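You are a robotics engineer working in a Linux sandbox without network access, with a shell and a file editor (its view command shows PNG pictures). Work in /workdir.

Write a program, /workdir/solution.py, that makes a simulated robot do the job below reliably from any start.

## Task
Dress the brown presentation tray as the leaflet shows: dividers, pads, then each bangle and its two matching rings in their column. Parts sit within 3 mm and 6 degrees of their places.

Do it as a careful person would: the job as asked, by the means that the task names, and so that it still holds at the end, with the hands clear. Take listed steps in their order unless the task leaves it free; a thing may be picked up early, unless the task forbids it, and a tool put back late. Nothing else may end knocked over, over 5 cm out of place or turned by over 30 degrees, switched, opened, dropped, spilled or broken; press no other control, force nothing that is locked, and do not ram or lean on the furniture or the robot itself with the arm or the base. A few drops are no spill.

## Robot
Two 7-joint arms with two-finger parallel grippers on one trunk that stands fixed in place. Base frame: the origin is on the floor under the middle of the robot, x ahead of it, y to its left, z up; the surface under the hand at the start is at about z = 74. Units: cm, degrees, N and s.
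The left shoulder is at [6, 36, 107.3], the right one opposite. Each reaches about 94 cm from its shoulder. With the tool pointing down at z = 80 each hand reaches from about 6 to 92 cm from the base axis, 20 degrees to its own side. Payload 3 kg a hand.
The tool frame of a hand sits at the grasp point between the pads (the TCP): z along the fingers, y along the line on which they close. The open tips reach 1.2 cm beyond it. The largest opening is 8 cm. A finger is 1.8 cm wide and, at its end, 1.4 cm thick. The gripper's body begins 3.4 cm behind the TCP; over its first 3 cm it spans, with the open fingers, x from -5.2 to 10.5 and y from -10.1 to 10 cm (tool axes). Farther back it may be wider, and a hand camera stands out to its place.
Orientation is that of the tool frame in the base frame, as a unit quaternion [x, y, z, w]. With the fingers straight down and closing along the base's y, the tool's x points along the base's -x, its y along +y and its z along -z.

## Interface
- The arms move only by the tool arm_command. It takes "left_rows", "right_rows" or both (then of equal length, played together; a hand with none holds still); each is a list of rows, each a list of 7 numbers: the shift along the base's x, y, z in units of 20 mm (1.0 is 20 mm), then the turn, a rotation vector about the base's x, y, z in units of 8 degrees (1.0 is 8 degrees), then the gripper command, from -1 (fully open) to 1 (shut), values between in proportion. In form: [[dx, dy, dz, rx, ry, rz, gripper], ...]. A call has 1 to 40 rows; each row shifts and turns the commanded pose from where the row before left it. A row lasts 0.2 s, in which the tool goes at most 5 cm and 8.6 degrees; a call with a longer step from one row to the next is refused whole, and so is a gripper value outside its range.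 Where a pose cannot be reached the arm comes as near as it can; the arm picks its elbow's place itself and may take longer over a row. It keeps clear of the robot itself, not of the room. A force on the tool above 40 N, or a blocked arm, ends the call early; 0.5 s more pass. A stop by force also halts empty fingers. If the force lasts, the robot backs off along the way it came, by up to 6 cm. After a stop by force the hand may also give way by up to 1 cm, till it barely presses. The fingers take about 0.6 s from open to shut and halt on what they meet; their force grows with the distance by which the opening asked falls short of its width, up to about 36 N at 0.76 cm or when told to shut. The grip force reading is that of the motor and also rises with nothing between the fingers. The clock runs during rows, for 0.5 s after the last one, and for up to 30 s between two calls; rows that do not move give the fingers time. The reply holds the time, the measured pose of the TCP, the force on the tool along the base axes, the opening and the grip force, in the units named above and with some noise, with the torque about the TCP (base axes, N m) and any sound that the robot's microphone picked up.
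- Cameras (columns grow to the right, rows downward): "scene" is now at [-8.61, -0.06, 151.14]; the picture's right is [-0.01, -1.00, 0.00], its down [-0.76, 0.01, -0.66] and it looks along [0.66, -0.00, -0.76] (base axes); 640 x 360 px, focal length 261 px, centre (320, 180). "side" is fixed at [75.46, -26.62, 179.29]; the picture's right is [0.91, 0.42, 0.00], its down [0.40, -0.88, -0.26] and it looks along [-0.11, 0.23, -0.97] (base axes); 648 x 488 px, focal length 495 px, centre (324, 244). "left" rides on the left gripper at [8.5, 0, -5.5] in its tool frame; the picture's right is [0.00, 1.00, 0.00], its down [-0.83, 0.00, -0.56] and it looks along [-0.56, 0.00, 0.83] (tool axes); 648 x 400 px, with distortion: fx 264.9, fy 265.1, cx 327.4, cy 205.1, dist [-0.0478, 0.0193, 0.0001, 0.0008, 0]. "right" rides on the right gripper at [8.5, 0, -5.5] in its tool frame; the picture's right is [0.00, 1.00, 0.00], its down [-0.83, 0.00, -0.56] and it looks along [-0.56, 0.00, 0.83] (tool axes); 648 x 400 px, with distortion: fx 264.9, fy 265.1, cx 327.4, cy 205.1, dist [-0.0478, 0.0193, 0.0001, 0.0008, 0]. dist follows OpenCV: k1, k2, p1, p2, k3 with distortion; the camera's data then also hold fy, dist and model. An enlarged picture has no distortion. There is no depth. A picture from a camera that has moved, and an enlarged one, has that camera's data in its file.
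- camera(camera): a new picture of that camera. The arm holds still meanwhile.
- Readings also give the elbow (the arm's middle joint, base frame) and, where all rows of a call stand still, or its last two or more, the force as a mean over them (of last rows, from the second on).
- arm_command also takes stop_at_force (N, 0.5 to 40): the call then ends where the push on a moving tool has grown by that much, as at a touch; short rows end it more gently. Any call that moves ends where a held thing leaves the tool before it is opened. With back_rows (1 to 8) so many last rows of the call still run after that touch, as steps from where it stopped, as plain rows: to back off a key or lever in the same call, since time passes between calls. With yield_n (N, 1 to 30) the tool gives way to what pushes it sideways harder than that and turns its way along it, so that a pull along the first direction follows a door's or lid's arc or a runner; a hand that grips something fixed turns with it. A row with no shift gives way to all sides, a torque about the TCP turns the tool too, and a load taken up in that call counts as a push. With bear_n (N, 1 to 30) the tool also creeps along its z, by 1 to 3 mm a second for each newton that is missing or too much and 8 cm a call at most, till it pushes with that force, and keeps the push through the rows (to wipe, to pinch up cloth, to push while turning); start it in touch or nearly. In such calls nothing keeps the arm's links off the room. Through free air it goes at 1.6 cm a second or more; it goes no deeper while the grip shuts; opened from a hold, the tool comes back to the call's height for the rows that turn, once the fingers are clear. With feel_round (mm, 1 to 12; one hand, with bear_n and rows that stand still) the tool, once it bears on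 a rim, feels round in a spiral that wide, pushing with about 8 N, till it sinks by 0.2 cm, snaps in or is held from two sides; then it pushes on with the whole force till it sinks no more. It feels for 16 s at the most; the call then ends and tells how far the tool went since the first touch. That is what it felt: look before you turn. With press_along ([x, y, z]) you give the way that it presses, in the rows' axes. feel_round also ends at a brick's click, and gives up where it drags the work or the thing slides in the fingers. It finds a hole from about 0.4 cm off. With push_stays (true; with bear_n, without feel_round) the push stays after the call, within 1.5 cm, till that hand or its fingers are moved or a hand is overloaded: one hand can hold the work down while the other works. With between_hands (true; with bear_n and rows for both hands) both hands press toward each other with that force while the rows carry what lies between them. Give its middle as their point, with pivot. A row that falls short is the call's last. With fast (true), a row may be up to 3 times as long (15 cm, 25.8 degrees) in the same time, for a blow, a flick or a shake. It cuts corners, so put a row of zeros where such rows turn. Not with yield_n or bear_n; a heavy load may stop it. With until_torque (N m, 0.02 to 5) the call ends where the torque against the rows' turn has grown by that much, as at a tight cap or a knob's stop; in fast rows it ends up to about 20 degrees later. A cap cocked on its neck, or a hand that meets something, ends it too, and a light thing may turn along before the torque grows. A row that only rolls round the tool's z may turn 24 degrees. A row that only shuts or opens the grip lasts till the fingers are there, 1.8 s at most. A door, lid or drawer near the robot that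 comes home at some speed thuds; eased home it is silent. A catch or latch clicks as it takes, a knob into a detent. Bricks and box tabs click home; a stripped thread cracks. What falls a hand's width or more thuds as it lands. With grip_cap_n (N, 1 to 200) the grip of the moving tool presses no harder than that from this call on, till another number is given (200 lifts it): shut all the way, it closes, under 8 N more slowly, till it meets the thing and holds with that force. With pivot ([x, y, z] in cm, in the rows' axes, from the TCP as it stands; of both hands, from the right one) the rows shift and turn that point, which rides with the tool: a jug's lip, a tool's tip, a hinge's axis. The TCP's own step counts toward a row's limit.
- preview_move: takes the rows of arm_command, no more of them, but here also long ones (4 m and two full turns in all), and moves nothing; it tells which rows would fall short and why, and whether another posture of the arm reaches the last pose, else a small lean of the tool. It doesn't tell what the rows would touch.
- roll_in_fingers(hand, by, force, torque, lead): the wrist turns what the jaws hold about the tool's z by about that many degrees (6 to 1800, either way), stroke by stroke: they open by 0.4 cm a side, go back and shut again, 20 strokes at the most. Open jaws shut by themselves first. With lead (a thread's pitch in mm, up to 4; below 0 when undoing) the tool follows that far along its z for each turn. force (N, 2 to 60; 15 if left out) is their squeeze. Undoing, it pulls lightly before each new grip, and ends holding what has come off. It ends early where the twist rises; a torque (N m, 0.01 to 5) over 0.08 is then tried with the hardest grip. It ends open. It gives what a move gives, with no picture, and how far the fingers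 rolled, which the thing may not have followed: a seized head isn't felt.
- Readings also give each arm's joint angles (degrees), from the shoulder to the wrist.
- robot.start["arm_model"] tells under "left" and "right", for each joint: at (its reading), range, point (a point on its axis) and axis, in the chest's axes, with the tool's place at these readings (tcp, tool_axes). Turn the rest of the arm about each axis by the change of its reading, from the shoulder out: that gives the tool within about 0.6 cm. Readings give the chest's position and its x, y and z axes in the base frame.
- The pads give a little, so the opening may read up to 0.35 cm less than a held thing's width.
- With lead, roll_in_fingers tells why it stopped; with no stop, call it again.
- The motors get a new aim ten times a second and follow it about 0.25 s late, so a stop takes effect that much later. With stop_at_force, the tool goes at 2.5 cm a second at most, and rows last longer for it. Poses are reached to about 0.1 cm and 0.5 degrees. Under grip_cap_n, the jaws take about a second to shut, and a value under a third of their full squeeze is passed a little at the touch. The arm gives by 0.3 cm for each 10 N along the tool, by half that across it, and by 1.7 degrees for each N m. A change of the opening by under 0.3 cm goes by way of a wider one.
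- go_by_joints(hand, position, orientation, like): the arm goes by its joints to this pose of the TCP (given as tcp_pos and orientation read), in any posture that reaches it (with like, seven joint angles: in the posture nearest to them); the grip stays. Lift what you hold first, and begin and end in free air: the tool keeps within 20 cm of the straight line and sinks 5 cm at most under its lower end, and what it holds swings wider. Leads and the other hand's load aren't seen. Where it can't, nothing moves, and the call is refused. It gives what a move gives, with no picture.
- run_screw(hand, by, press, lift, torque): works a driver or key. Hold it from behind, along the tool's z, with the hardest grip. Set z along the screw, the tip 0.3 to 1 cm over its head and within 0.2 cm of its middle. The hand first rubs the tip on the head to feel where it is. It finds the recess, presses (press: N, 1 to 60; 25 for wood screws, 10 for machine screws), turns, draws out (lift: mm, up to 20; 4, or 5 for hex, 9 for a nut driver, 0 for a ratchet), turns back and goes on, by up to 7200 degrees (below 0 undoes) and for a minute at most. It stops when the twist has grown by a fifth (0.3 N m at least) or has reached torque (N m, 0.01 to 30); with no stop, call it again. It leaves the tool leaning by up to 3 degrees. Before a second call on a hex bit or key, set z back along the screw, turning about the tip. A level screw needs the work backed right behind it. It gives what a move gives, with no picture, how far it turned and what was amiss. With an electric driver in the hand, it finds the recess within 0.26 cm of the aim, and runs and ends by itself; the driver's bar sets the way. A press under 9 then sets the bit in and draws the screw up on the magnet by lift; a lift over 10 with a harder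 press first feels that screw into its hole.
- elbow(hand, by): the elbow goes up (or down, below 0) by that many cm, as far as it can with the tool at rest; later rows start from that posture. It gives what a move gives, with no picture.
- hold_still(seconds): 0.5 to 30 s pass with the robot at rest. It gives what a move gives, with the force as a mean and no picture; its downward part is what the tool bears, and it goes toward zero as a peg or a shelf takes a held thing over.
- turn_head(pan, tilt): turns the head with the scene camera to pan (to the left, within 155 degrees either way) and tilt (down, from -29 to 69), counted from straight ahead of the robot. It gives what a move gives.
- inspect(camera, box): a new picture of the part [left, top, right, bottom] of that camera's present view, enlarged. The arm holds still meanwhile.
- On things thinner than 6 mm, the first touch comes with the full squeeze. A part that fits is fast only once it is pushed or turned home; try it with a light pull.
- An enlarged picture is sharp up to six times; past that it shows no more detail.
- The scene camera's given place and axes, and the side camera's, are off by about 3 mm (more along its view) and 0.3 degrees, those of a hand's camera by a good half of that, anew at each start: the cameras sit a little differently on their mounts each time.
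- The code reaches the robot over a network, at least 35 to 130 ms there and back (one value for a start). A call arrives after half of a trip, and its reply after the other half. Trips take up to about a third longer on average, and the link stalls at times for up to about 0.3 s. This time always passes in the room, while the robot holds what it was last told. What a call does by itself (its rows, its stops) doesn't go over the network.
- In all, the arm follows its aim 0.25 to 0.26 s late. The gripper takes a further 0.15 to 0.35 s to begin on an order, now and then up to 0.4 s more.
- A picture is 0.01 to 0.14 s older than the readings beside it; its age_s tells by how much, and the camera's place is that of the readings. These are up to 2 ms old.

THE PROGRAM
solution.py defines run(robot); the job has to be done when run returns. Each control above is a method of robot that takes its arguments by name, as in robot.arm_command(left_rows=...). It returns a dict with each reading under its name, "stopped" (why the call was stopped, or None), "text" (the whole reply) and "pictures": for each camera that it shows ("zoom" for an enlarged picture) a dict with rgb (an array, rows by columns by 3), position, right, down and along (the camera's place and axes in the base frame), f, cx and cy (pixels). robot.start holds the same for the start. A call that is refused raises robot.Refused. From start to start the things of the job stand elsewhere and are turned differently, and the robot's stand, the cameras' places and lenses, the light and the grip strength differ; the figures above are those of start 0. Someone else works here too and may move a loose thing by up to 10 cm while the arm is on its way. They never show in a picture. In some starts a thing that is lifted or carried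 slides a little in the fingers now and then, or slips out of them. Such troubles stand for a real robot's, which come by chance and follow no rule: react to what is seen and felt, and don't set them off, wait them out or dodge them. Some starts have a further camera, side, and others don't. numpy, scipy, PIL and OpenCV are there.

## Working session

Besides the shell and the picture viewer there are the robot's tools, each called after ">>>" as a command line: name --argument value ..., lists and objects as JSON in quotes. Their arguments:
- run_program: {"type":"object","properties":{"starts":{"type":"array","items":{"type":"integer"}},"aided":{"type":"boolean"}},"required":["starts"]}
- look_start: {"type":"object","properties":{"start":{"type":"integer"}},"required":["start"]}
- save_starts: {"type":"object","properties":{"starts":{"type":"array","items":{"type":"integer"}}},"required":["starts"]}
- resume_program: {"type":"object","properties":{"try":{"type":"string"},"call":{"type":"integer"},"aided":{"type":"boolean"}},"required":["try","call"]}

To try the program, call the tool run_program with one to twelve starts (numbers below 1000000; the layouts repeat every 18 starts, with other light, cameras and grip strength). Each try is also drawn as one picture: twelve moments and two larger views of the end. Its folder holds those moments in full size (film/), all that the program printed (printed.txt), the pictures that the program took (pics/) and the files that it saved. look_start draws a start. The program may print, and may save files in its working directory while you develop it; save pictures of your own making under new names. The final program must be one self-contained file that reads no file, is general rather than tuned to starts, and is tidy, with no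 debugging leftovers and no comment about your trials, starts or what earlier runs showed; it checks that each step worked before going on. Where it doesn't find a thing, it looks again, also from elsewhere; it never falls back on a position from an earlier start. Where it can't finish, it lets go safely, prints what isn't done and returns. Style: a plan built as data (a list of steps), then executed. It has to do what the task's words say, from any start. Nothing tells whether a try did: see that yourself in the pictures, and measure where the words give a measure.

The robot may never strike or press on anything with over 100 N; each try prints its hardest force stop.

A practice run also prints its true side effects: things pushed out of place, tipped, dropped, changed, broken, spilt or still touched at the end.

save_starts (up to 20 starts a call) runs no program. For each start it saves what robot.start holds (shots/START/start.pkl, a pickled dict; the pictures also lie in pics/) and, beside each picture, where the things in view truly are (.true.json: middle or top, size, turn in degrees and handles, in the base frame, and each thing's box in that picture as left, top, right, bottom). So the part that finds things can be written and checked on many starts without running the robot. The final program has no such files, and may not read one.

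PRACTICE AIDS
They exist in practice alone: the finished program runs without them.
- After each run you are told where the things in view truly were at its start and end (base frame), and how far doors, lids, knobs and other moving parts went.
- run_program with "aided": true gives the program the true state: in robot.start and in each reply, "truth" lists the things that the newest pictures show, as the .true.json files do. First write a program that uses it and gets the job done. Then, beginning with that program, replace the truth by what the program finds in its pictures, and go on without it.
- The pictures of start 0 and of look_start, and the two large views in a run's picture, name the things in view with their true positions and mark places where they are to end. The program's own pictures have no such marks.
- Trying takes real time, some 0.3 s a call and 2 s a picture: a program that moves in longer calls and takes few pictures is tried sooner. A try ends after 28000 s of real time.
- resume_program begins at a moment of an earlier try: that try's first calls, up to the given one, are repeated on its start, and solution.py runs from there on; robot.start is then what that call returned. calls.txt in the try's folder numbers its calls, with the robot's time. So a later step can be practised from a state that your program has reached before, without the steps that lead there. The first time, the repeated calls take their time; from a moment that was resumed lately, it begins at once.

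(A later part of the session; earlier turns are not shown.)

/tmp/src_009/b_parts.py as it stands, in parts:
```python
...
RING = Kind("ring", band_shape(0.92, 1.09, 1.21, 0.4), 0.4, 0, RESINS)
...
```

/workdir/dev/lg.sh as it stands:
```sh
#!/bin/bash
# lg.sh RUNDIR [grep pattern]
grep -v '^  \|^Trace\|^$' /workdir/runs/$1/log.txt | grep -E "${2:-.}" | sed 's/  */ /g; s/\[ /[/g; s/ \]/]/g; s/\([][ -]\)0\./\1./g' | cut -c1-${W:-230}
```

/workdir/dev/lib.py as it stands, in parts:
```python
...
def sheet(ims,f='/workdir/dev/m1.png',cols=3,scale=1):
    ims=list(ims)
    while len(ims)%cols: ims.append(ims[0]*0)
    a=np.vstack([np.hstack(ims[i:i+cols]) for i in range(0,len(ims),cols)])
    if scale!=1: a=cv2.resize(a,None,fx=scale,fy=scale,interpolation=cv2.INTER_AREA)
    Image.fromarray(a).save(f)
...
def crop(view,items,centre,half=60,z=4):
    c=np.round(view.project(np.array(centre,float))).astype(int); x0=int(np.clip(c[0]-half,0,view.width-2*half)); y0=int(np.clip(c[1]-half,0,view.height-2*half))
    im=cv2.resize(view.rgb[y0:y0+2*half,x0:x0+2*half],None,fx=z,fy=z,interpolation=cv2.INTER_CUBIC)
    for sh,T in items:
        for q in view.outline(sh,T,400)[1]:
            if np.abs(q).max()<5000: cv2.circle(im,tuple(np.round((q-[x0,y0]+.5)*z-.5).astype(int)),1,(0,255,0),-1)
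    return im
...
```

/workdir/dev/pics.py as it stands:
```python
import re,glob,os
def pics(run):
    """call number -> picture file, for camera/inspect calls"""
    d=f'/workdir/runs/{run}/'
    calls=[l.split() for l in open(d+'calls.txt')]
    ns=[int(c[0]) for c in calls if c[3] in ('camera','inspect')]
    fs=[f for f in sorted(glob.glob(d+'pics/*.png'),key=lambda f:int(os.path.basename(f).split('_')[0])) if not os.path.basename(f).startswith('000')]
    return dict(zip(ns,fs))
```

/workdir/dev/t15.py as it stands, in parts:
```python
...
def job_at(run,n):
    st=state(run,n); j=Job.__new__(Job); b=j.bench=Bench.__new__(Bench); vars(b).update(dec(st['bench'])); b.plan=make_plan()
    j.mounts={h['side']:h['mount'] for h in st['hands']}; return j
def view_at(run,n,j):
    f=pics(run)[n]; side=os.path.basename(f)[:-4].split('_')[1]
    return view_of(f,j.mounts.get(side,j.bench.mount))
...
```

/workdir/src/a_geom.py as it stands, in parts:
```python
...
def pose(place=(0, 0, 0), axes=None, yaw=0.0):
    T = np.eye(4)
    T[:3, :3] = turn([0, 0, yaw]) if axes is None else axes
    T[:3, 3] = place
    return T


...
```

>>> run_program --starts '[0,1,2,3,4,5]' --aided true

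```text
start 0: the program ran to its end; ended at 761 s after 377 calls; force stops 0; side effects: none; picture: runs/013_start0/film.png
truly, at the start (base frame, cm): long divider middle [76.9, -27.5, 76.5], turned -90.0 degrees; short divider middle [70.5, -27.5, 76.5], turned -90.0 degrees; short divider middle [73.7, -27.5, 76.5], turned -90.0 degrees; bangle pad middle [46.3, 19.7, 75.6], turned -151.0 degrees; red resin bangle middle [51.2, 6.0, 75.7], turned 93.0 degrees; ring pad middle [54.1, 39.3, 77.0], turned -95.0 degrees; yellow resin ring middle [60.5, -23.5, 76.4], turned -90.0 degrees; yellow resin ring middle [55.5, -18.5, 76.4], turned -90.0 degrees; bangle pad middle [65.0, 18.7, 76.6], turned -90.0 degrees; green resin bangle middle [84.0, 27.2, 74.8], turned -154.0 degrees; ring pad middle [74.3, 38.7, 77.0], turned 79.0 degrees; red resin ring middle [55.5, -28.5, 76.4], turned -90.0 degrees; red resin ring middle [60.5, -18.5, 76.4], turned -90.0 degrees; bangle pad middle [65.0, 37.5, 76.6], turned -90.0 degrees; yellow resin bangle middle [74.0, 17.9, 75.8], turned 69.0 degrees; ring pad middle [56.0, 18.7, 77.0], turned -90.0 degrees
truly, at the end (base frame, cm): long divider middle [67.6, 0.2, 76.7], turned -89.0 degrees; short divider middle [67.6, 4.0, 76.7], turned -179.0 degrees; short divider middle [67.7, -3.6, 76.7], turned -179.0 degrees; bangle pad middle [63.9, 0.1, 77.1], turned -179.0 degrees; red resin bangle middle [71.1, 7.8, 77.3], turned 95.0 degrees; ring pad middle [64.0, -7.4, 77.5], turned -89.0 degrees; yellow resin ring middle [71.3, -1.7, 76.9], turned -89.0 degrees; yellow resin ring middle [71.2, 1.9, 76.9], turned -90.0 degrees; bangle pad middle [71.2, 7.8, 77.1], turned -89.0 degrees; green resin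 bangle middle [71.5, -7.2, 77.3], turned 147.0 degrees; ring pad middle [71.3, 0.2, 77.5], turned 91.0 degrees; red resin ring middle [63.7, 5.7, 76.9], turned -89.0 degrees; red resin ring middle [63.7, 9.4, 76.9], turned -89.0 degrees; bangle pad middle [71.5, -7.2, 77.1], turned -89.0 degrees; yellow resin bangle middle [63.8, 0.2, 77.3], turned 70.0 degrees; ring pad middle [63.7, 7.6, 77.5], turned -89.0 degrees
green bangle: the fingers met something on the way down
The tray is dressed.

start 1: the program ran to its end; ended at 454 s after 245 calls; force stops 0; side effects: none; picture: runs/013_start1/film.png
truly, at the start (base frame, cm): long divider middle [86.9, -22.5, 76.5], turned -90.0 degrees; short divider middle [80.5, -22.5, 76.5], turned -90.0 degrees; short divider middle [83.7, -22.5, 76.5], turned -90.0 degrees; bangle pad middle [55.9, 21.4, 75.6], turned -121.0 degrees; red resin bangle middle [86.4, 26.3, 75.8], turned -57.0 degrees; ring pad middle [55.8, 35.3, 76.0], turned 104.0 degrees; yellow resin ring middle [70.5, -18.5, 76.4], turned -90.0 degrees; yellow resin ring middle [65.5, -13.5, 76.4], turned -90.0 degrees; bangle pad middle [62.9, 8.3, 76.6], turned 45.0 degrees; green resin bangle middle [84.3, 42.5, 75.8], turned -90.0 degrees; ring pad middle [75.0, 33.1, 77.0], turned -90.0 degrees; red resin ring middle [65.5, -23.5, 76.4], turned -90.0 degrees; red resin ring middle [70.5, -13.5, 76.4], turned -90.0 degrees; bangle pad middle [75.0, 42.5, 76.6], turned -90.0 degrees; yellow resin bangle middle [92.6, 39.5, 75.3], turned 91.0 degrees; ring pad middle [66.0, 23.7, 77.0], turned -90.0 degrees
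truly, at the end (base frame, cm): long divider middle [77.7, 4.4, 76.7], turned -90.0 degrees; short divider middle [77.7, 8.2, 76.7], turned 179.0 degrees; short divider middle [77.6, 0.6, 76.7], turned 179.0 degrees; bangle pad middle [74.0, 4.5, 77.1], turned -90.0 degrees; red resin bangle middle [81.5, 12.0, 77.3], turned -104.0 degrees; ring pad middle [73.9, -3.1, 77.5], turned 90.0 degrees; yellow resin ring middle [70.6, -18.5, 76.4], turned -90.0 degrees; yellow resin ring middle [65.6, -13.5, 76.4], turned -90.0 degrees; bangle pad middle [81.6, 11.9, 77.1], turned 0.0 degrees; green resin bangle middle [84.3, 42.5, 75.8], turned -90.0 degrees; ring pad middle [81.5, 4.3, 77.5], turned -91.0 degrees; red resin ring middle [65.6, -23.5, 76.4], turned -90.0 degrees; red resin ring middle [70.6, -13.5, 76.4], turned -90.0 degrees; bangle pad middle [81.4, -3.1, 77.1], turned -91.0 degrees; yellow resin bangle middle [92.6, 39.5, 75.3], turned 91.0 degrees; ring pad middle [74.0, 12.0, 77.5], turned -91.0 degrees
red bangle: stopped in row 7 (left hand): the held thing left the tool
yellow bangle: no hand can bring it there
yellow bangle: no hand can bring it there
yellow bangle: no hand can bring it there
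tion.py", line 1395, in do
    self.attempt(step)
    ~~~~~~~~~~~~^^^^^^
  File "solution.py", line 1505, in _attempt
    if _S["troubles"] >= DEV.get("troubles", 99): raise SystemError("dev stop")
                                                  ^^^^^^^^^^^^^^^^^^^^^^^^^^^^^
SystemError: dev stop

start 2: the program ran to its end; ended at 878 s after 359 calls; force stops 0; side effects: none; picture: runs/013_start2/film.png
truly, at the start (base frame, cm): long divider middle [71.9, -22.5, 76.5], turned -90.0 degrees; short divider middle [65.5, -22.5, 76.5], turned -90.0 degrees; short divider middle [68.7, -22.5, 76.5], turned -90.0 degrees; bangle pad middle [41.1, 41.1, 75.6], turned -165.0 degrees; red resin bangle middle [63.9, 22.2, 75.8], turned -2.0 degrees; ring pad middle [56.5, 44.4, 77.0], turned -169.0 degrees; yellow resin ring middle [55.5, -18.5, 76.4], turned -90.0 degrees; yellow resin ring middle [50.5, -13.5, 76.4], turned -90.0 degrees; bangle pad middle [79.4, 37.0, 75.6], turned 108.0 degrees; green resin bangle middle [67.1, 44.6, 75.8], turned 38.0 degrees; ring pad middle [60.0, 33.1, 77.0], turned -90.0 degrees; red resin ring middle [50.5, -23.5, 76.4], turned -90.0 degrees; red resin ring middle [55.5, -13.5, 76.4], turned -90.0 degrees; bangle pad middle [42.2, 26.1, 75.6], turned 176.0 degrees; yellow resin bangle middle [69.3, 33.5, 75.8], turned -90.0 degrees; ring pad middle [42.4, 10.1, 76.5], turned -108.0 degrees
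truly, at the end (base frame, cm): long divider middle [62.7, 5.4, 76.7], turned -92.0 degrees; short divider middle [62.7, 9.1, 76.7], turned 178.0 degrees; short divider middle [62.6, 1.6, 76.7], turned 178.0 degrees; bangle pad middle [66.3, -2.2, 77.1], turned 179.0 degrees; red resin bangle middle [66.7, 12.8, 77.3], turned -3.0 degrees; ring pad middle [58.7, -2.0, 77.5], turned 88.0 degrees; yellow resin ring middle [55.1, -18.4, 76.4], turned -90.0 degrees; yellow resin ring middle [50.1, -13.4, 76.4], turned -90.0 degrees; bangle pad middle [66.6, 12.8, 77.1], turned -1.0 degrees; green resin bangle middle [66.1, -2.1, 77.3], turned 21.0 degrees; ring pad middle [66.4, 5.2, 77.5], turned -91.0 degrees; red resin ring middle [49.8, -23.4, 76.2], turned -95.0 degrees; red resin ring middle [59.1, 14.6, 76.9], turned -94.0 degrees; bangle pad middle [59.0, 5.5, 77.1], turned 178.0 degrees; yellow resin bangle middle [58.9, 5.5, 77.3], turned -92.0 degrees; ring pad middle [59.1, 12.9, 77.5], turned -92.0 degrees
right red ring: it doesn't go into its place
right red ring: it doesn't show clearly
right red ring: it isn't where it was
right red ring: the fingers closed to 0.23 cm
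tion.py", line 1395, in do
    self.attempt(step)
    ~~~~~~~~~~~~^^^^^^
  File "solution.py", line 1505, in _attempt
    if _S["troubles"] >= DEV.get("troubles", 99): raise SystemError("dev stop")
                                                  ^^^^^^^^^^^^^^^^^^^^^^^^^^^^^
SystemError: dev stop

start 3: the program ran to its end; ended at 832 s after 408 calls; force stops 0; side effects: none; picture: runs/013_start3/film.png
truly, at the start (base frame, cm): long divider middle [76.9, -27.5, 76.5], turned -90.0 degrees; short divider middle [70.5, -27.5, 76.5], turned -90.0 degrees; short divider middle [73.7, -27.5, 76.5], turned -90.0 degrees; bangle pad middle [53.6, 37.2, 76.6], turned -170.0 degrees; red resin bangle middle [52.7, 14.8, 75.8], turned 28.0 degrees; ring pad middle [46.5, 26.0, 76.0], turned 156.0 degrees; yellow resin ring middle [60.5, -23.5, 76.4], turned -90.0 degrees; yellow resin ring middle [55.5, -18.5, 76.4], turned -90.0 degrees; bangle pad middle [65.0, 18.7, 76.6], turned -90.0 degrees; green resin bangle middle [76.6, 20.5, 75.8], turned -123.0 degrees; ring pad middle [65.0, 28.1, 77.0], turned -90.0 degrees; red resin ring middle [55.5, -28.5, 76.4], turned -90.0 degrees; red resin ring middle [60.5, -18.5, 76.4], turned -90.0 degrees; bangle pad middle [65.0, 37.5, 76.6], turned -90.0 degrees; yellow resin bangle middle [84.4, 35.1, 74.8], turned -7.0 degrees; ring pad middle [47.3, -6.9, 76.5], turned -169.0 degrees
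truly, at the end (base frame, cm): long divider middle [69.6, 4.2, 76.7], turned -89.0 degrees; short divider middle [69.5, 7.9, 76.7], turned -179.0 degrees; short divider middle [69.6, 0.5, 76.7], turned -179.0 degrees; bangle pad middle [73.4, -3.3, 77.1], turned -179.0 degrees; red resin bangle middle [73.2, 11.7, 77.3], turned 29.0 degrees; ring pad middle [66.0, -3.3, 77.5], turned 91.0 degrees; yellow resin ring middle [73.3, 2.3, 76.9], turned -90.0 degrees; yellow resin ring middle [73.2, 6.0, 76.9], turned -89.0 degrees; bangle pad middle [73.2, 11.7, 77.1], turned -89.0 degrees; green resin bangle middle [73.3, -3.3, 77.3], turned -122.0 degrees; ring pad middle [65.7, 11.5, 77.5], turned -89.0 degrees; red resin ring middle [65.7, 9.7, 76.9], turned -90.0 degrees; red resin ring middle [65.6, 13.3, 76.9], turned -89.0 degrees; bangle pad middle [65.8, 4.1, 77.1], turned -89.0 degrees; yellow resin bangle middle [65.8, 4.1, 77.3], turned -22.0 degrees; ring pad middle [73.3, 4.2, 77.5], turned -89.0 degrees
left bangle pad: stopped in row 11 (left hand): the held thing left the tool
right bangle pad: stopped in row 7 (left hand): the held thing left the tool
middle ring pad: stopped in row 7 (right hand): the held thing left the tool
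yellow bangle: it isn't where it was
tion.py", line 1395, in do
    self.attempt(step)
    ~~~~~~~~~~~~^^^^^^
  File "solution.py", line 1505, in _attempt
    if _S["troubles"] >= DEV.get("troubles", 99): raise SystemError("dev stop")
                                                  ^^^^^^^^^^^^^^^^^^^^^^^^^^^^^
SystemError: dev stop

start 4: the program ran to its end; ended at 564 s after 267 calls; force stops 0; side effects: none; picture: runs/013_start4/film.png
truly, at the start (base frame, cm): long divider middle [81.9, -32.5, 76.5], turned -90.0 degrees; short divider middle [75.5, -32.5, 76.5], turned -90.0 degrees; short divider middle [78.7, -32.5, 76.5], turned -90.0 degrees; bangle pad middle [57.7, 21.8, 76.6], turned 176.0 degrees; red resin bangle middle [78.9, 20.1, 75.8], turned 177.0 degrees; ring pad middle [58.1, 32.2, 77.0], turned -113.0 degrees; yellow resin ring middle [65.5, -28.5, 76.4], turned -90.0 degrees; yellow resin ring middle [60.5, -23.5, 76.4], turned -90.0 degrees; bangle pad middle [70.0, 13.7, 76.6], turned -90.0 degrees; green resin bangle middle [85.8, 34.8, 75.5], turned 121.0 degrees; ring pad middle [70.0, 23.1, 77.0], turned -90.0 degrees; red resin ring middle [60.5, -33.5, 76.4], turned -90.0 degrees; red resin ring middle [65.5, -23.5, 76.4], turned -90.0 degrees; bangle pad middle [70.0, 32.5, 76.6], turned -90.0 degrees; yellow resin bangle middle [88.9, 22.2, 74.8], turned -51.0 degrees; ring pad middle [54.0, 9.9, 76.6], turned 81.0 degrees
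truly, at the end (base frame, cm): long divider middle [73.1, -5.0, 76.7], turned -90.0 degrees; short divider middle [73.1, -1.2, 76.7], turned -180.0 degrees; short divider middle [73.1, -8.7, 76.7], turned -180.0 degrees; bangle pad middle [69.4, -5.0, 77.1], turned -180.0 degrees; red resin bangle middle [76.7, 2.7, 77.3], turned 177.0 degrees; ring pad middle [69.4, -12.5, 77.5], turned -90.0 degrees; yellow resin ring middle [65.5, -28.5, 76.4], turned -90.0 degrees; yellow resin ring middle [60.5, -23.5, 76.4], turned -90.0 degrees; bangle pad middle [76.8, 2.5, 77.1], turned -90.0 degrees; green resin bangle middle [85.9, 34.8, 75.5], turned 121.0 degrees; ring pad middle [76.9, -4.9, 77.5], turned -89.0 degrees; red resin ring middle [60.5, -33.5, 76.4], turned -90.0 degrees; red resin ring middle [65.5, -23.5, 76.4], turned -90.0 degrees; bangle pad middle [76.9, -12.5, 77.1], turned -90.0 degrees; yellow resin bangle middle [49.0, -5.0, 74.8], turned -51.0 degrees; ring pad middle [69.4, 2.6, 77.5], turned 90.0 degrees
right bangle pad: stopped in row 8 (right hand): the held thing left the tool
yellow bangle: stopped in row 12 (left hand): the arm was blocked (forearm on something outside)
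yellow bangle: stopped in row 2 (left hand): the arm was blocked (forearm on something outside)
yellow bangle: stopped in row 2 (left hand): the arm was blocked (forearm on something outside)
tion.py", line 1395, in do
    self.attempt(step)
    ~~~~~~~~~~~~^^^^^^
  File "solution.py", line 1505, in _attempt
    if _S["troubles"] >= DEV.get("troubles", 99): raise SystemError("dev stop")
                                                  ^^^^^^^^^^^^^^^^^^^^^^^^^^^^^
SystemError: dev stop

start 5: the program ran to its end; ended at 796 s after 371 calls; force stops 0; side effects: none; picture: runs/013_start5/film.png
truly, at the start (base frame, cm): long divider middle [71.9, -22.5, 76.5], turned -90.0 degrees; short divider middle [65.5, -22.5, 76.5], turned -90.0 degrees; short divider middle [68.7, -22.5, 76.5], turned -90.0 degrees; bangle pad middle [79.5, 35.6, 75.6], turned 114.0 degrees; red resin bangle middle [69.3, 24.5, 75.8], turned -90.0 degrees; ring pad middle [47.8, 12.9, 77.0], turned -54.0 degrees; yellow resin ring middle [55.5, -18.5, 76.4], turned -90.0 degrees; yellow resin ring middle [50.5, -13.5, 76.4], turned -90.0 degrees; bangle pad middle [54.4, 24.5, 76.6], turned 95.0 degrees; green resin bangle middle [48.9, 43.2, 75.8], turned -97.0 degrees; ring pad middle [60.0, 33.1, 77.0], turned -90.0 degrees; red resin ring middle [50.5, -23.5, 76.4], turned -90.0 degrees; red resin ring middle [55.5, -13.5, 76.4], turned -90.0 degrees; bangle pad middle [60.0, 42.5, 76.6], turned -90.0 degrees; yellow resin bangle middle [77.2, 45.7, 75.3], turned -92.0 degrees; ring pad middle [41.8, 30.2, 76.0], turned 163.0 degrees
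truly, at the end (base frame, cm): long divider middle [62.9, 5.3, 76.7], turned -90.0 degrees; short divider middle [62.8, 9.0, 76.7], turned 180.0 degrees; short divider middle [62.8, 1.5, 76.7], turned 180.0 degrees; bangle pad middle [59.1, 5.3, 77.1], turned 0.0 degrees; red resin bangle middle [66.5, 12.8, 77.3], turned -91.0 degrees; ring pad middle [59.2, 12.7, 77.5], turned -90.0 degrees; yellow resin ring middle [66.6, 3.5, 76.9], turned -90.0 degrees; yellow resin ring middle [66.6, 7.1, 76.9], turned -90.0 degrees; bangle pad middle [66.7, 12.8, 77.1], turned 90.0 degrees; green resin bangle middle [66.4, -2.2, 77.3], turned -97.0 degrees; ring pad middle [66.6, 5.3, 77.5], turned -91.0 degrees; red resin ring middle [59.1, 10.8, 76.9], turned -91.0 degrees; red resin ring middle [59.2, 14.4, 76.9], turned -91.0 degrees; bangle pad middle [66.6, -2.3, 77.1], turned -90.0 degrees; yellow resin bangle middle [59.0, 5.3, 77.3], turned -152.0 degrees; ring pad middle [59.1, -2.2, 77.5], turned 90.0 degrees
The tray is dressed.
```

```bash
cd /workdir; W=200 dev/lg.sh 013_start0 'STEP|TROUBLE|in_place|STOP|SOUND|survey'
```

```text
[10 5s] survey 18 yb 75,18 .76; cb 65,19 .68; cb 46,20 .65; cr 56,19 .61; ps 73,-27 .78; ps 71,-27 .73; yr 56,-18 .63; cb 65,38 .77; gb 85,27 .64; cr 75,39 .59; cr 54,40 .60; yr 61,-23 .55; rb 51,6 .5
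[36 80s] STEP long divider cpu 45
[55 115s] in_place long divider True [-.07 -.03 -.02 -. .01 .] q .81 
[55 115s] STEP left short divider cpu 49
[75 153s] in_place left short divider True [.04 -. -.02 . .05 -.08] q .87 
[75 153s] STEP right short divider cpu 53
[95 190s] in_place right short divider True [.06 . -.02 -. .11 -.04] q .85 TRUE [. . -.05]
[95 190s] STEP left bangle pad cpu 57
[112 223s] in_place left bangle pad True [-.01 .04 -.02 .04 -. .73] q .74 TRUE [-.05 .15 -.04]
[112 223s] STEP middle bangle pad cpu 62
[128 250s] in_place middle bangle pad True [.03 -.03 -.02 . -.03 -.95] q .81 TRUE [.05 .05 -.04]
[128 250s] STEP right bangle pad cpu 66
[144 279s] in_place right bangle pad True [.04 .03 -.02 .03 . -.74] q .89 TRUE [-.05 .05 -.04]
[144 279s] STEP left ring pad cpu 69
[160 304s] in_place left ring pad True [.02 .05 . .07 -.01 -.11] q .66 TRUE [-.05 .05 -.04]
[160 304s] STEP middle ring pad cpu 72
[177 347s] in_place middle ring pad True [.08 .1 -.01 .1 -.01 -.17] q .41 TRUE [.15 .05 -.04]
[177 347s] STEP right ring pad cpu 75
[193 375s] in_place right ring pad True [.16 .1 -.02 .05 -.11 -.26] q .53 TRUE [.15 .05 -.04]
[193 375s] STEP red bangle cpu 77
[210 410s] in_place red bangle True [.03 -.01 -.03 .02 .01 .] q .51 TRUE [-.15 .05 .]
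[210 410s] STEP yellow bangle cpu 91
[227 445s] in_place yellow bangle True [-.04 -. . .03 -.02 -.] q .76 TRUE [-.05 .05 .]
[227 445s] STEP green bangle cpu 103
[237 463s] TROUBLE the fingers met something on the way down
[237 463s] STEP green bangle cpu 109
[256 494s] in_place green bangle True [.01 -. -.03 .08 .03 .] q .52 TRUE [.05 .05 .]
[256 494s] STEP left red ring cpu 116
[279 548s] in_place left red ring True [-.04 .08 -. .01 -.01 -.] q .59 TRUE [.01 .02 .]
[279 548s] STEP right red ring cpu 134
[297 588s] in_place right red ring True [-.03 -.22 -. . -. .] q .55 TRUE [-.05 -.08 .]
[297 588s] STEP left yellow ring cpu 149
[319 643s] in_place left yellow ring True [-.03 .03 . .02 -.01 -.] q .68 TRUE [-.02 -.02 .]
[319 643s] STEP right yellow ring cpu 176
[341 684s] in_place right yellow ring True [-.08 -.12 -. .01 -.01 -.] q .67 TRUE [-.08 -.17 .]
[341 684s] STEP left green ring cpu 190
[358 723s] in_place left green ring True [.02 .01 -. .02 -.02 -.] q .66 TRUE [7.35 3.86 .]
[358 723s] STEP right green ring cpu 205
[376 756s] in_place right green ring True [-.01 -.03 -. .01 .02 .] q .48 TRUE [7.29 7.46 .]
```

View /workdir/runs/013_start0/film.png

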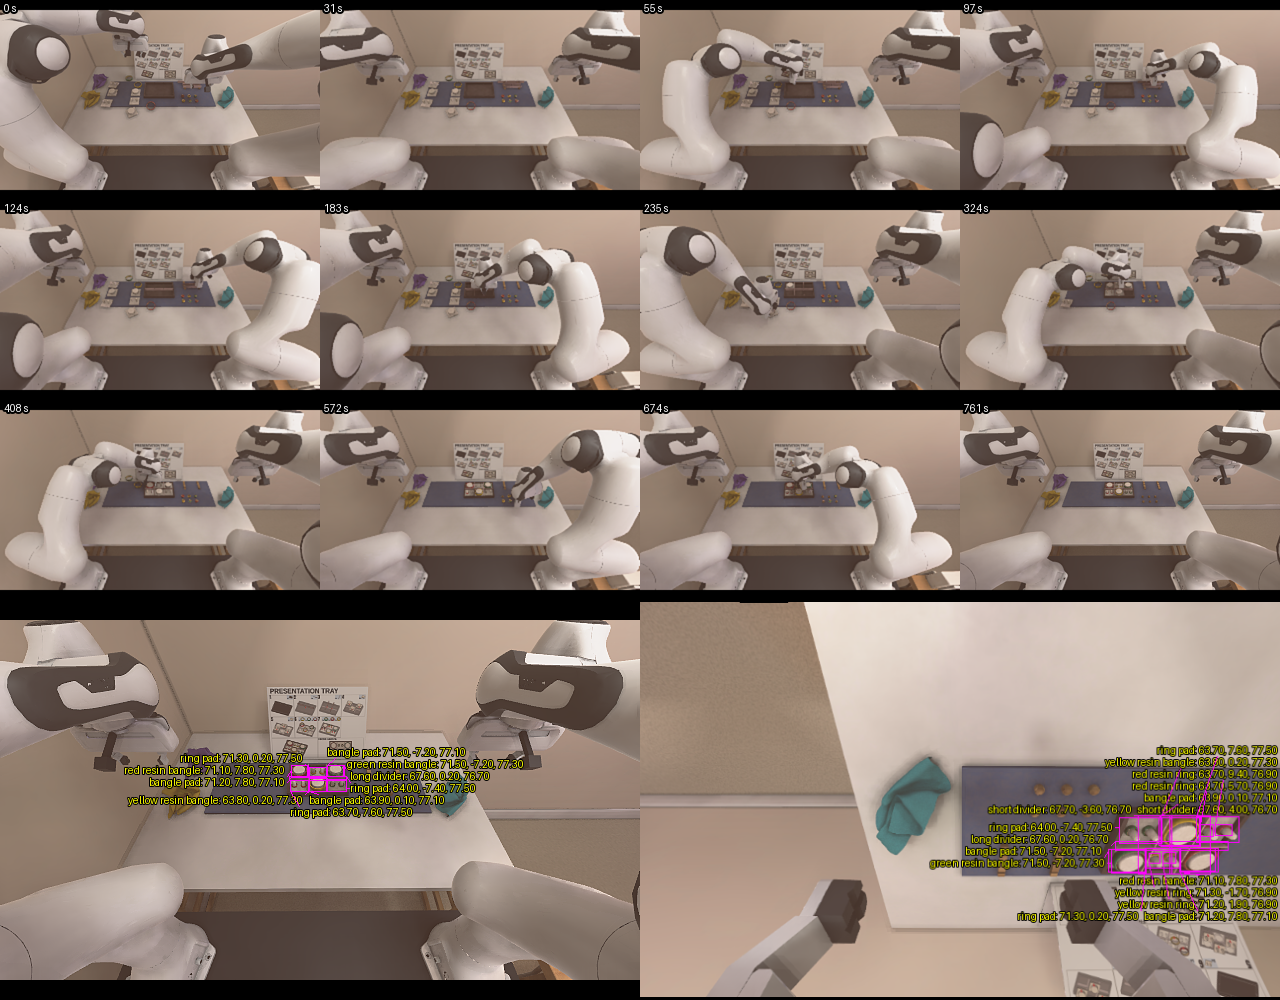

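```bash
cd /workdir && grep -n "STEP red bangle" runs/013_start1/log.txt | head -1; awk '/STEP red bangle/{f=1} f' runs/013_start1/log.txt | grep -v '^  \|^Trace' | sed 's/  */ /g' | cut -c1-260 | head -60
```

```text
132:[213 403s] STEP red bangle cpu 74
[213 403s] STEP red bangle cpu 74
[214 403s] choose left cost 10.7/1.6 pick [86.63 26.56 76.1 ] yaw -44.8 tilt 15.5 put [81.48 12.34 79.23] yaw -75.2 tilt 16.0 
[216 409s] sight [86.51 26.25 75.72] yaw 0.0 tilt 0.2 q 0.69 moved [-0.26 -0.16 0.35] est-true [ 0.11 -0.05 -0.08]
[218 411s] near [86.49 26.28 75.78] yaw -44.9 tilt 0.3 [0.68, 0.7] est-true [ 0.09 -0.02 -0.02]
[220 416s] feel False off [-0.02 -0.04 -0.07] f [-0.7 -0.9 0.7] m [ 0.02 -0.03 0.02]
[221 418s] took w 6.49 err [-0.01 -0.04 -0.07 -0.03 -0.14 -0.15] f [ 0.3 -0.6 0.3]
[222 420s] STOP stopped in row 7 (left hand): the held thing left the tool; the commanded pose is now the measured one
[225 424s] TROUBLE stopped in row 7 (left hand): the held thing left the tool
[225 424s] STEP red bangle cpu 78
[226 424s] choose left cost 4.6/0.8 pick [86.39 26.28 76.52] yaw 0.1 tilt 7.7 put [81.43 12.16 79.25] yaw -15.2 tilt 8.0 
[228 430s] sight [87.27 25.92 75.67] yaw -0.1 tilt 0.3 q 0.70 moved [ 0.78 -0.37 -0.11] est-true [ 0.17 0.02 -0.13]
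[230 432s] near [87.22 25.93 75.75] yaw 0.1 tilt 0.3 [0.69, 0.71] est-true [ 0.12 0.03 -0.05]
[232 437s] feel False off [-0.01 0.13 -0.06] f [ 0.2 -0.4 0.3] m [ 0. 0. -0.01]
[233 439s] took w 6.48 err [-0.01 0.14 -0.05 -0.03 -0.05 -0.01] f [-0.3 0.7 0.7]
[235 442s] tray [77.8 4.65 75.54] yaw -0.2 tilt 0.0 [0.71] 0.21
[235 442s] held [-0.01 0.03 0.07 0.19 -0.44 0. ] w 6.48 [0.71, 0.72, 0.72] est-true [ 0.08 0.03 -0.07]
[237 446s] feel True off [0.03 0. 1.49] f [0.2 0.3 1. ] m [-0.03 0.01 0.01]
[241 450s] steady [-0.01 -0.03 -0.02] f [-0.5 1. -0.4]
[245 454s] tray [77.72 4.43 75.53] yaw -0.5 tilt 0.0 [0.82] 0.37
[245 454s] in_place red bangle True [ 0.02 0.08 -0.04 0. 0.07 0. ] q 0.57 TRUE [-0.04 0.14 0. ]
[245 454s] STEP yellow bangle cpu 84
[245 454s] TROUBLE no hand can bring it there
[245 454s] STEP yellow bangle cpu 90
[245 454s] TROUBLE no hand can bring it there
[245 454s] STEP yellow bangle cpu 97
[245 454s] TROUBLE no hand can bring it there
[245 454s] STEP yellow bangle cpu 104
[245 454s] TROUBLE no hand can bring it there
[245 454s] Traceback (most recent call last):
<run_path>.Trouble: no hand can bring it there

During handling of the above exception, another exception occurred:

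SystemError: dev stop

[245 454s] END cpu 110.328844304
```

```bash
cd /workdir && awk '/STEP left red ring/{f=1} f' runs/013_start2/log.txt | grep -v '^  \|^Trace' | sed 's/  */ /g; s/\[ /[/g; s/ \]/]/g; s/\([][ -]\)0\./\1./g' | cut -c1-220 | head -90
```

```text
[251 515s] STEP left red ring cpu 105
[252 515s] choose left cost 4.1/0.0 pick [55.6 -13.45 76.66] yaw -59.8 tilt 17.1 put [59.26 14.68 77.83] yaw -76.0 tilt .0 
[254 533s] sight [55.71 -13.9 75.79] yaw .1 tilt .0 q .67 moved [.02 -.27 -.21] est-true [.31 -.4 -.61]
[255 533s] choose left cost 3.7/0.0 pick [55.71 -13.9 76.49] yaw -74.9 tilt .0 put [59.26 14.68 77.83] yaw -76.0 tilt .0 
[257 551s] sight [55.53 -13.72 75.99] yaw -.1 tilt .0 q .68 moved [-.18 .18 .21] est-true [.13 -.22 -.41]
[259 553s] near [55.53 -13.69 76.07] yaw -74.9 tilt .1 [.64, .61] est-true [.13 -.19 -.33]
[261 558s] feel False off [-.12 .2 -.09] f [.6 -.5 .1] m [-.01 . -.01]
[262 559s] took w 2.27 err [-.14 -.05 -.06 -.13 -.07 .13] f [-.6 . -.2]
[264 563s] tray [62.81 5.33 75.66] yaw -1.0 tilt .0 [.8] .42
[264 563s] held [.06 . .29 -.96 -1.75 -.] w 2.27 [.8, .68, .67] est-true [.07 -.1 -.03]
[266 568s] feel True off [-.07 -.07 .52] f [1. .6 1.3] m [.02 -.01 -.03]
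[268 570s] steady [-. -.04 .02] f [.3 -2.1 1.3]
[272 574s] tray [62.88 5.44 75.58] yaw -1.5 tilt .0 [.84] .7
[272 574s] in_place left red ring True [-.02 .03 -. -.01 -.01 .] q .54 TRUE [-.01 -.01 .]
[272 574s] STEP right red ring cpu 139
[273 590s] parked left [-5.24 27.25 136.81]
[274 590s] choose right cost 3.7/0.0 pick [50.99 -23.9 76.7] yaw 60.0 tilt .0 put [59.28 11.23 77.83] yaw 73.5 tilt .0 
[276 593s] sight [50.47 -23.18 75.85] yaw -.2 tilt .0 q .66 moved [-.52 .72 -.15] est-true [.07 .32 -.55]
[278 595s] near [50.45 -23.25 76.02] yaw 60.0 tilt .0 [.67, .7] est-true [.05 .25 -.38]
[280 600s] feel False off [.17 .1 -.02] f [.7 .3 -.9] m [. . -.01]
[281 601s] took w 2.28 err [.18 -.09 -. -.19 .1 .11] f [-.5 -.9 .7]
[283 606s] tray [62.86 5.44 75.47] yaw -1.2 tilt .0 [.85] .28
[283 606s] held [.31 .05 -.18 .89 -6.12 .] w 2.28 [.85, .58, .62] est-true [.17 .69 -.53]
[285 610s] feel True off [.26 .12 1.24] f [. -.3 .] m [. .02 -.02]
[288 613s] tray [62.85 5.42 75.48] yaw -1.2 tilt .1 [.84] .3
[288 613s] held [.29 .04 -.21 .64 -6.23 -.01] w 2.28 [.84, .6, .6] est-true [.14 .66 -.58]
[290 617s] feel True off [-.01 .08 2.43] f [.7 .7 1.4] m [. -.01 -.01]
[293 619s] tray [62.88 5.38 75.47] yaw -1.2 tilt .1 [.81] .31
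[293 619s] held [.29 .05 -.22 .64 -6.12 -.01] w 2.28 [.81, .58, .58] est-true [.23 .67 -.62]
[295 623s] feel True off [.06 .21 2.31] f [.2 .7 .6] m [. . .]
[298 633s] feel True off [.05 .12 .03] f [.7 -.4 .] m [. .04 .]
[301 637s] TROUBLE it doesn't go into its place
[301 637s] STEP right red ring cpu 154
[302 637s] choose right cost 3.6/0.0 pick [50.45 -23.25 76.72] yaw 75.0 tilt .0 put [59.25 11.16 77.73] yaw 73.8 tilt .1 
[304 652s] sight [50.09 -22.97 75.24] yaw -.1 tilt 16.2 q .48 moved [-.36 .28 -.79] est-true [.09 .53 -.96]
[305 652s] choose right cost 11.1/0.0 pick [50. -23.15 75.91] yaw 134.9 tilt 16.2 put [59.25 11.16 77.73] yaw 103.8 tilt .1 
[307 669s] sight [49.92 -23.36 75.96] yaw -1.0 tilt 45.3 q .52 moved [-.17 -.39 .72] est-true [-.08 .14 -.24]
[308 669s] choose right cost 5.7/0.0 pick [49.43 -23.33 76.45] yaw 179.0 tilt 45.3 put [59.25 11.16 77.73] yaw 103.8 tilt .1 
[310 691s] sight [49.89 -23.48 75.33] yaw .0 tilt .0 q .53 moved [-.03 -.12 -.63] est-true [-.11 .02 -.87]
[311 691s] choose right cost 10.4/0.0 pick [49.89 -23.48 76.03] yaw 105.0 tilt .0 put [59.25 11.16 77.73] yaw 103.8 tilt .1 
[313 708s] sight [49.96 -23.14 75.32] yaw .0 tilt 17.9 q .49 moved [.06 .35 -.01] est-true [-.04 .36 -.88]
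[314 708s] choose right cost 11.5/0.0 pick [49.76 -23.22 75.99] yaw 60.0 tilt 17.9 put [59.25 11.16 77.73] yaw 73.8 tilt .1 
[316 725s] sight [50.5 -22.83 75.29] yaw .3 tilt 14.9 q .45 moved [.54 .3 -.03] est-true [.5 .67 -.91]
[316 725s] TROUBLE it doesn't show clearly
[316 725s] STEP right red ring cpu 227
[317 725s] choose right cost 11.7/0.0 pick [50.46 -23.01 75.97] yaw 135.3 tilt 14.9 put [59.25 11.16 77.73] yaw 103.8 tilt .1 
[319 742s] sight None
[319 742s] TROUBLE it isn't where it was
[319 742s] STEP right red ring cpu 244
[321 753s] parked right [-7.75 -43.87 136.06]
[322 753s] survey 5 yr 51,-14 .73; yr 56,-19 .69; gr 56,-24 .46; gr 50,-19 .43; rr 50,-24 .57
[323 753s] choose right cost 4.0/0.0 pick [49.79 -23.49 76.71] yaw 135.2 tilt 17.9 put [59.25 11.16 77.73] yaw 103.8 tilt .1 
[325 773s] sight [49.78 -23.36 75.62] yaw -.1 tilt .0 q .50 moved [-.17 .28 -.42] est-true [-.22 .14 -.58]
[326 773s] choose right cost 4.4/0.0 pick [49.78 -23.36 76.32] yaw 104.9 tilt .0 put [59.25 11.16 77.73] yaw 103.8 tilt .1 
[328 789s] sight [49.89 -23.23 75.76] yaw .0 tilt 12.9 q .45 moved [.12 .13 .14] est-true [-.11 .27 -.44]
[329 789s] choose right cost 5.0/0.0 pick [49.86 -23.39 76.45] yaw 75.0 tilt 12.9 put [59.25 11.16 77.73] yaw 73.8 tilt .1 
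[331 804s] sight [49.93 -24.11 76.84] yaw .1 tilt 11.6 q .50 moved [.04 -.88 1.07] est-true [-.07 -.61 .64]
[334 807s] choose right cost 3.6/0.0 pick [49.84 -24.22 77.52] yaw 75.1 tilt 11.6 put [59.25 11.16 77.73] yaw 73.8 tilt .1 
[336 822s] sight [49.92 -24.28 77.1] yaw .2 tilt 14.5 q .53 moved [-.02 -.17 .26] est-true [-.08 -.78 .9]
[339 824s] choose right cost 3.6/0.0 pick [49.78 -24.39 77.78] yaw 75.2 tilt 14.5 put [59.25 11.16 77.73] yaw 73.8 tilt .1 
[341 839s] sight [49.9 -24.27 77.04] yaw -.1 tilt 11.6 q .51 moved [-.01 .02 -.06] est-true [-.1 -.77 .84]
[343 841s] near [49.92 -24.19 76.92] yaw 75.3 tilt 12.7 [.36, .41] est-true [-.08 -.69 .72]
[345 846s] feel False off [-.09 .05 -.08] f [-.1 .4 .2] m [-.04 -.01 -.01]
[349 852s] TROUBLE the fingers closed to .23 cm
[349 852s] STEP right red ring cpu 317
[350 852s] choose right cost 3.6/0.0 pick [49.8 -24.29 77.6] yaw 105.3 tilt 12.7 put [59.25 11.16 77.73] yaw 103.8 tilt .1 
[352 867s] sight [49.78 -23.29 76.02] yaw .2 tilt 12.9 q .57 moved [-.14 .9 -.89] est-true [-.02 .11 -.18]
[354 869s] near [49.79 -23.28 76.03] yaw 104.2 tilt 17.4 [.52, .62] est-true [-.01 .12 -.17]
[356 874s] feel True off [-.03 .02 .46] f [-.8 -.6 .2] m [-.03 .05 .01]
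[359 878s] TROUBLE the fingers met something on the way down
[359 878s] Traceback (most recent call last):
<run_path>.Trouble: the fingers met something on the way down

During handling of the above exception, another exception occurred:

SystemError: dev stop

[359 878s] END cpu 331.077728736
```

```bash
cd /workdir && cat dev/lib.py dev/t15.py
```

```text
import json,glob,os,pickle,time
from PIL import Image
import cv2
for _f in sorted(glob.glob('/workdir/src/[a-y]_*.py')): exec(compile(open(_f).read(),_f,'exec'))
np.set_printoptions(precision=2,suppress=True,linewidth=160)
def load(f):
    p=json.load(open(f.replace('.png','.json'))); p['rgb']=np.array(Image.open(f).convert('RGB')); return p
def truth(s):
    th={}
    for f in glob.glob(f'/workdir/shots/{s%18}/pics/*.true.json'):
        for t in json.load(open(f))['things']: th[(t['name'],tuple(t['centre']))]=t
    return list(th.values())
def tray_true(s): return np.array([t for t in truth(s) if t['name']=='long divider'][0]['centre'])+[-9.4,27.5,-1.0]
def draw(view,items,col=(0,255,0)):
    im=np.zeros((400,648,3),np.uint8); im[:view.height,:view.width]=view.rgb[:400]
    im[:view.height,:view.width][view.covered[:400]>0]//=2
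    for sh,T in items:
        for q in view.outline(sh,T,200)[1]:
            if np.abs(q).max()<5000: cv2.circle(im,tuple(np.round(q).astype(int)),0,col,-1)
    return im
def sheet(ims,f='/workdir/dev/m1.png',cols=3,scale=1):
    ims=list(ims)
    while len(ims)%cols: ims.append(ims[0]*0)
    a=np.vstack([np.hstack(ims[i:i+cols]) for i in range(0,len(ims),cols)])
    if scale!=1: a=cv2.resize(a,None,fx=scale,fy=scale,interpolation=cv2.INTER_AREA)
    Image.fromarray(a).save(f)
def view_of(f,mount=None):
    d=os.path.dirname(f); cam=os.path.basename(f)[:-4].split('_')[1]; cam='scene' if cam=='zoom' else cam
    return View(load(f),np.zeros(6) if mount is None else np.array(mount),white_of(load(f'{d}/000_{cam}.png')))
def crop(view,items,centre,half=60,z=4):
    c=np.round(view.project(np.array(centre,float))).astype(int); x0=int(np.clip(c[0]-half,0,view.width-2*half)); y0=int(np.clip(c[1]-half,0,view.height-2*half))
    im=cv2.resize(view.rgb[y0:y0+2*half,x0:x0+2*half],None,fx=z,fy=z,interpolation=cv2.INTER_CUBIC)
    for sh,T in items:
        for q in view.outline(sh,T,400)[1]:
            if np.abs(q).max()<5000: cv2.circle(im,tuple(np.round((q-[x0,y0]+.5)*z-.5).astype(int)),1,(0,255,0),-1)
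    return im
from pics import pics
from lib import *
import re,sys
# replay sightings and in_place checks of a run
def state(run,n):
    fs=sorted(glob.glob(f'/workdir/runs/{run}/state_*.pkl'),key=lambda f:int(f.split('_')[-1][:-4]))
    return pickle.load(open([f for f in fs if int(f.split('_')[-1][:-4])<n][-1],'rb'))
K={k.name:k for k in (*DIVIDERS,*PADS,*BANDS,TRAY,MAT,LEAFLET)}
def dec(v):
    if isinstance(v,tuple) and len(v) and isinstance(v[0],str) and v[0]=='THING': return Thing(K[v[1]],*v[2:])
    if isinstance(v,list): return [dec(x) for x in v]
    if isinstance(v,dict): return {k:dec(x) for k,x in v.items()}
    return v
def job_at(run,n):
    st=state(run,n); j=Job.__new__(Job); b=j.bench=Bench.__new__(Bench); vars(b).update(dec(st['bench'])); b.plan=make_plan()
    j.mounts={h['side']:h['mount'] for h in st['hands']}; return j
def view_at(run,n,j):
    f=pics(run)[n]; side=os.path.basename(f)[:-4].split('_')[1]
    return view_of(f,j.mounts.get(side,j.bench.mount))
if __name__=='__main__':
  plan={s.name:s for s in make_plan()}
  for run in sys.argv[1:]:
    for l in open(f'/workdir/runs/{run}/log.txt'):
        m=re.match(r'\[(\d+) \d+s\]   in_place (.*) (True|False) (\[.*?\]) q (\S+) est-true (\[.*\])',l)
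        if m and 'divider' not in m[2]:
            n=int(m[1]); j=job_at(run,n); v=view_at(run,n,j); st=plan[m[2]]; b=j.bench
            old=np.array(m[4][1:-1].split(),float); et=np.array(m[6][1:-1].split(),float)
            b.follow_tray([v]); goal=b.tray.pose@st.goal
            f=refine_at_rest(st.kind.shape,goal,[v],(.3,.3,.4,4,4,2),[b.tray,*b.placed.values()],.05)
            e=difference(goal,nearest_copy(st.kind,f.pose,goal))
            print(run[-1],m[2].ljust(17),old,m[5],'->',e,round(f.quality,2),' est-true',(et+e[:3]-old[:3]))
```

```bash
cd /workdir/dev && cat > t19.py <<'E'
from t15 import *
run='013_start2'
ims=[]
for n,c in ((254,(55.4,-13.5,76.4)),(257,(55.4,-13.5,76.4)),(259,(55.4,-13.5,76.4)),(276,(50.4,-23.5,76.4)),(278,(50.4,-23.5,76.4))):
    j=job_at(run,n); v=view_at(run,n,j)
    ims.append(crop(v,[],c,40,4)); ims.append(crop(v,[(RING.shape,pose(c))],c,40,4))
n=283; j=job_at(run,n); v=view_at(run,n,j)
ims.append(cv2.resize(v.rgb[160:320,240:400],None,fx=2,fy=2,interpolation=cv2.INTER_CUBIC))
n=264; j=job_at(run,n); v=view_at(run,n,j)
ims.append(cv2.resize(v.rgb[160:320,240:400],None,fx=2,fy=2,interpolation=cv2.INTER_CUBIC))
sheet(ims,cols=4)
E
python t19.py
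```

```text
(no output)
```

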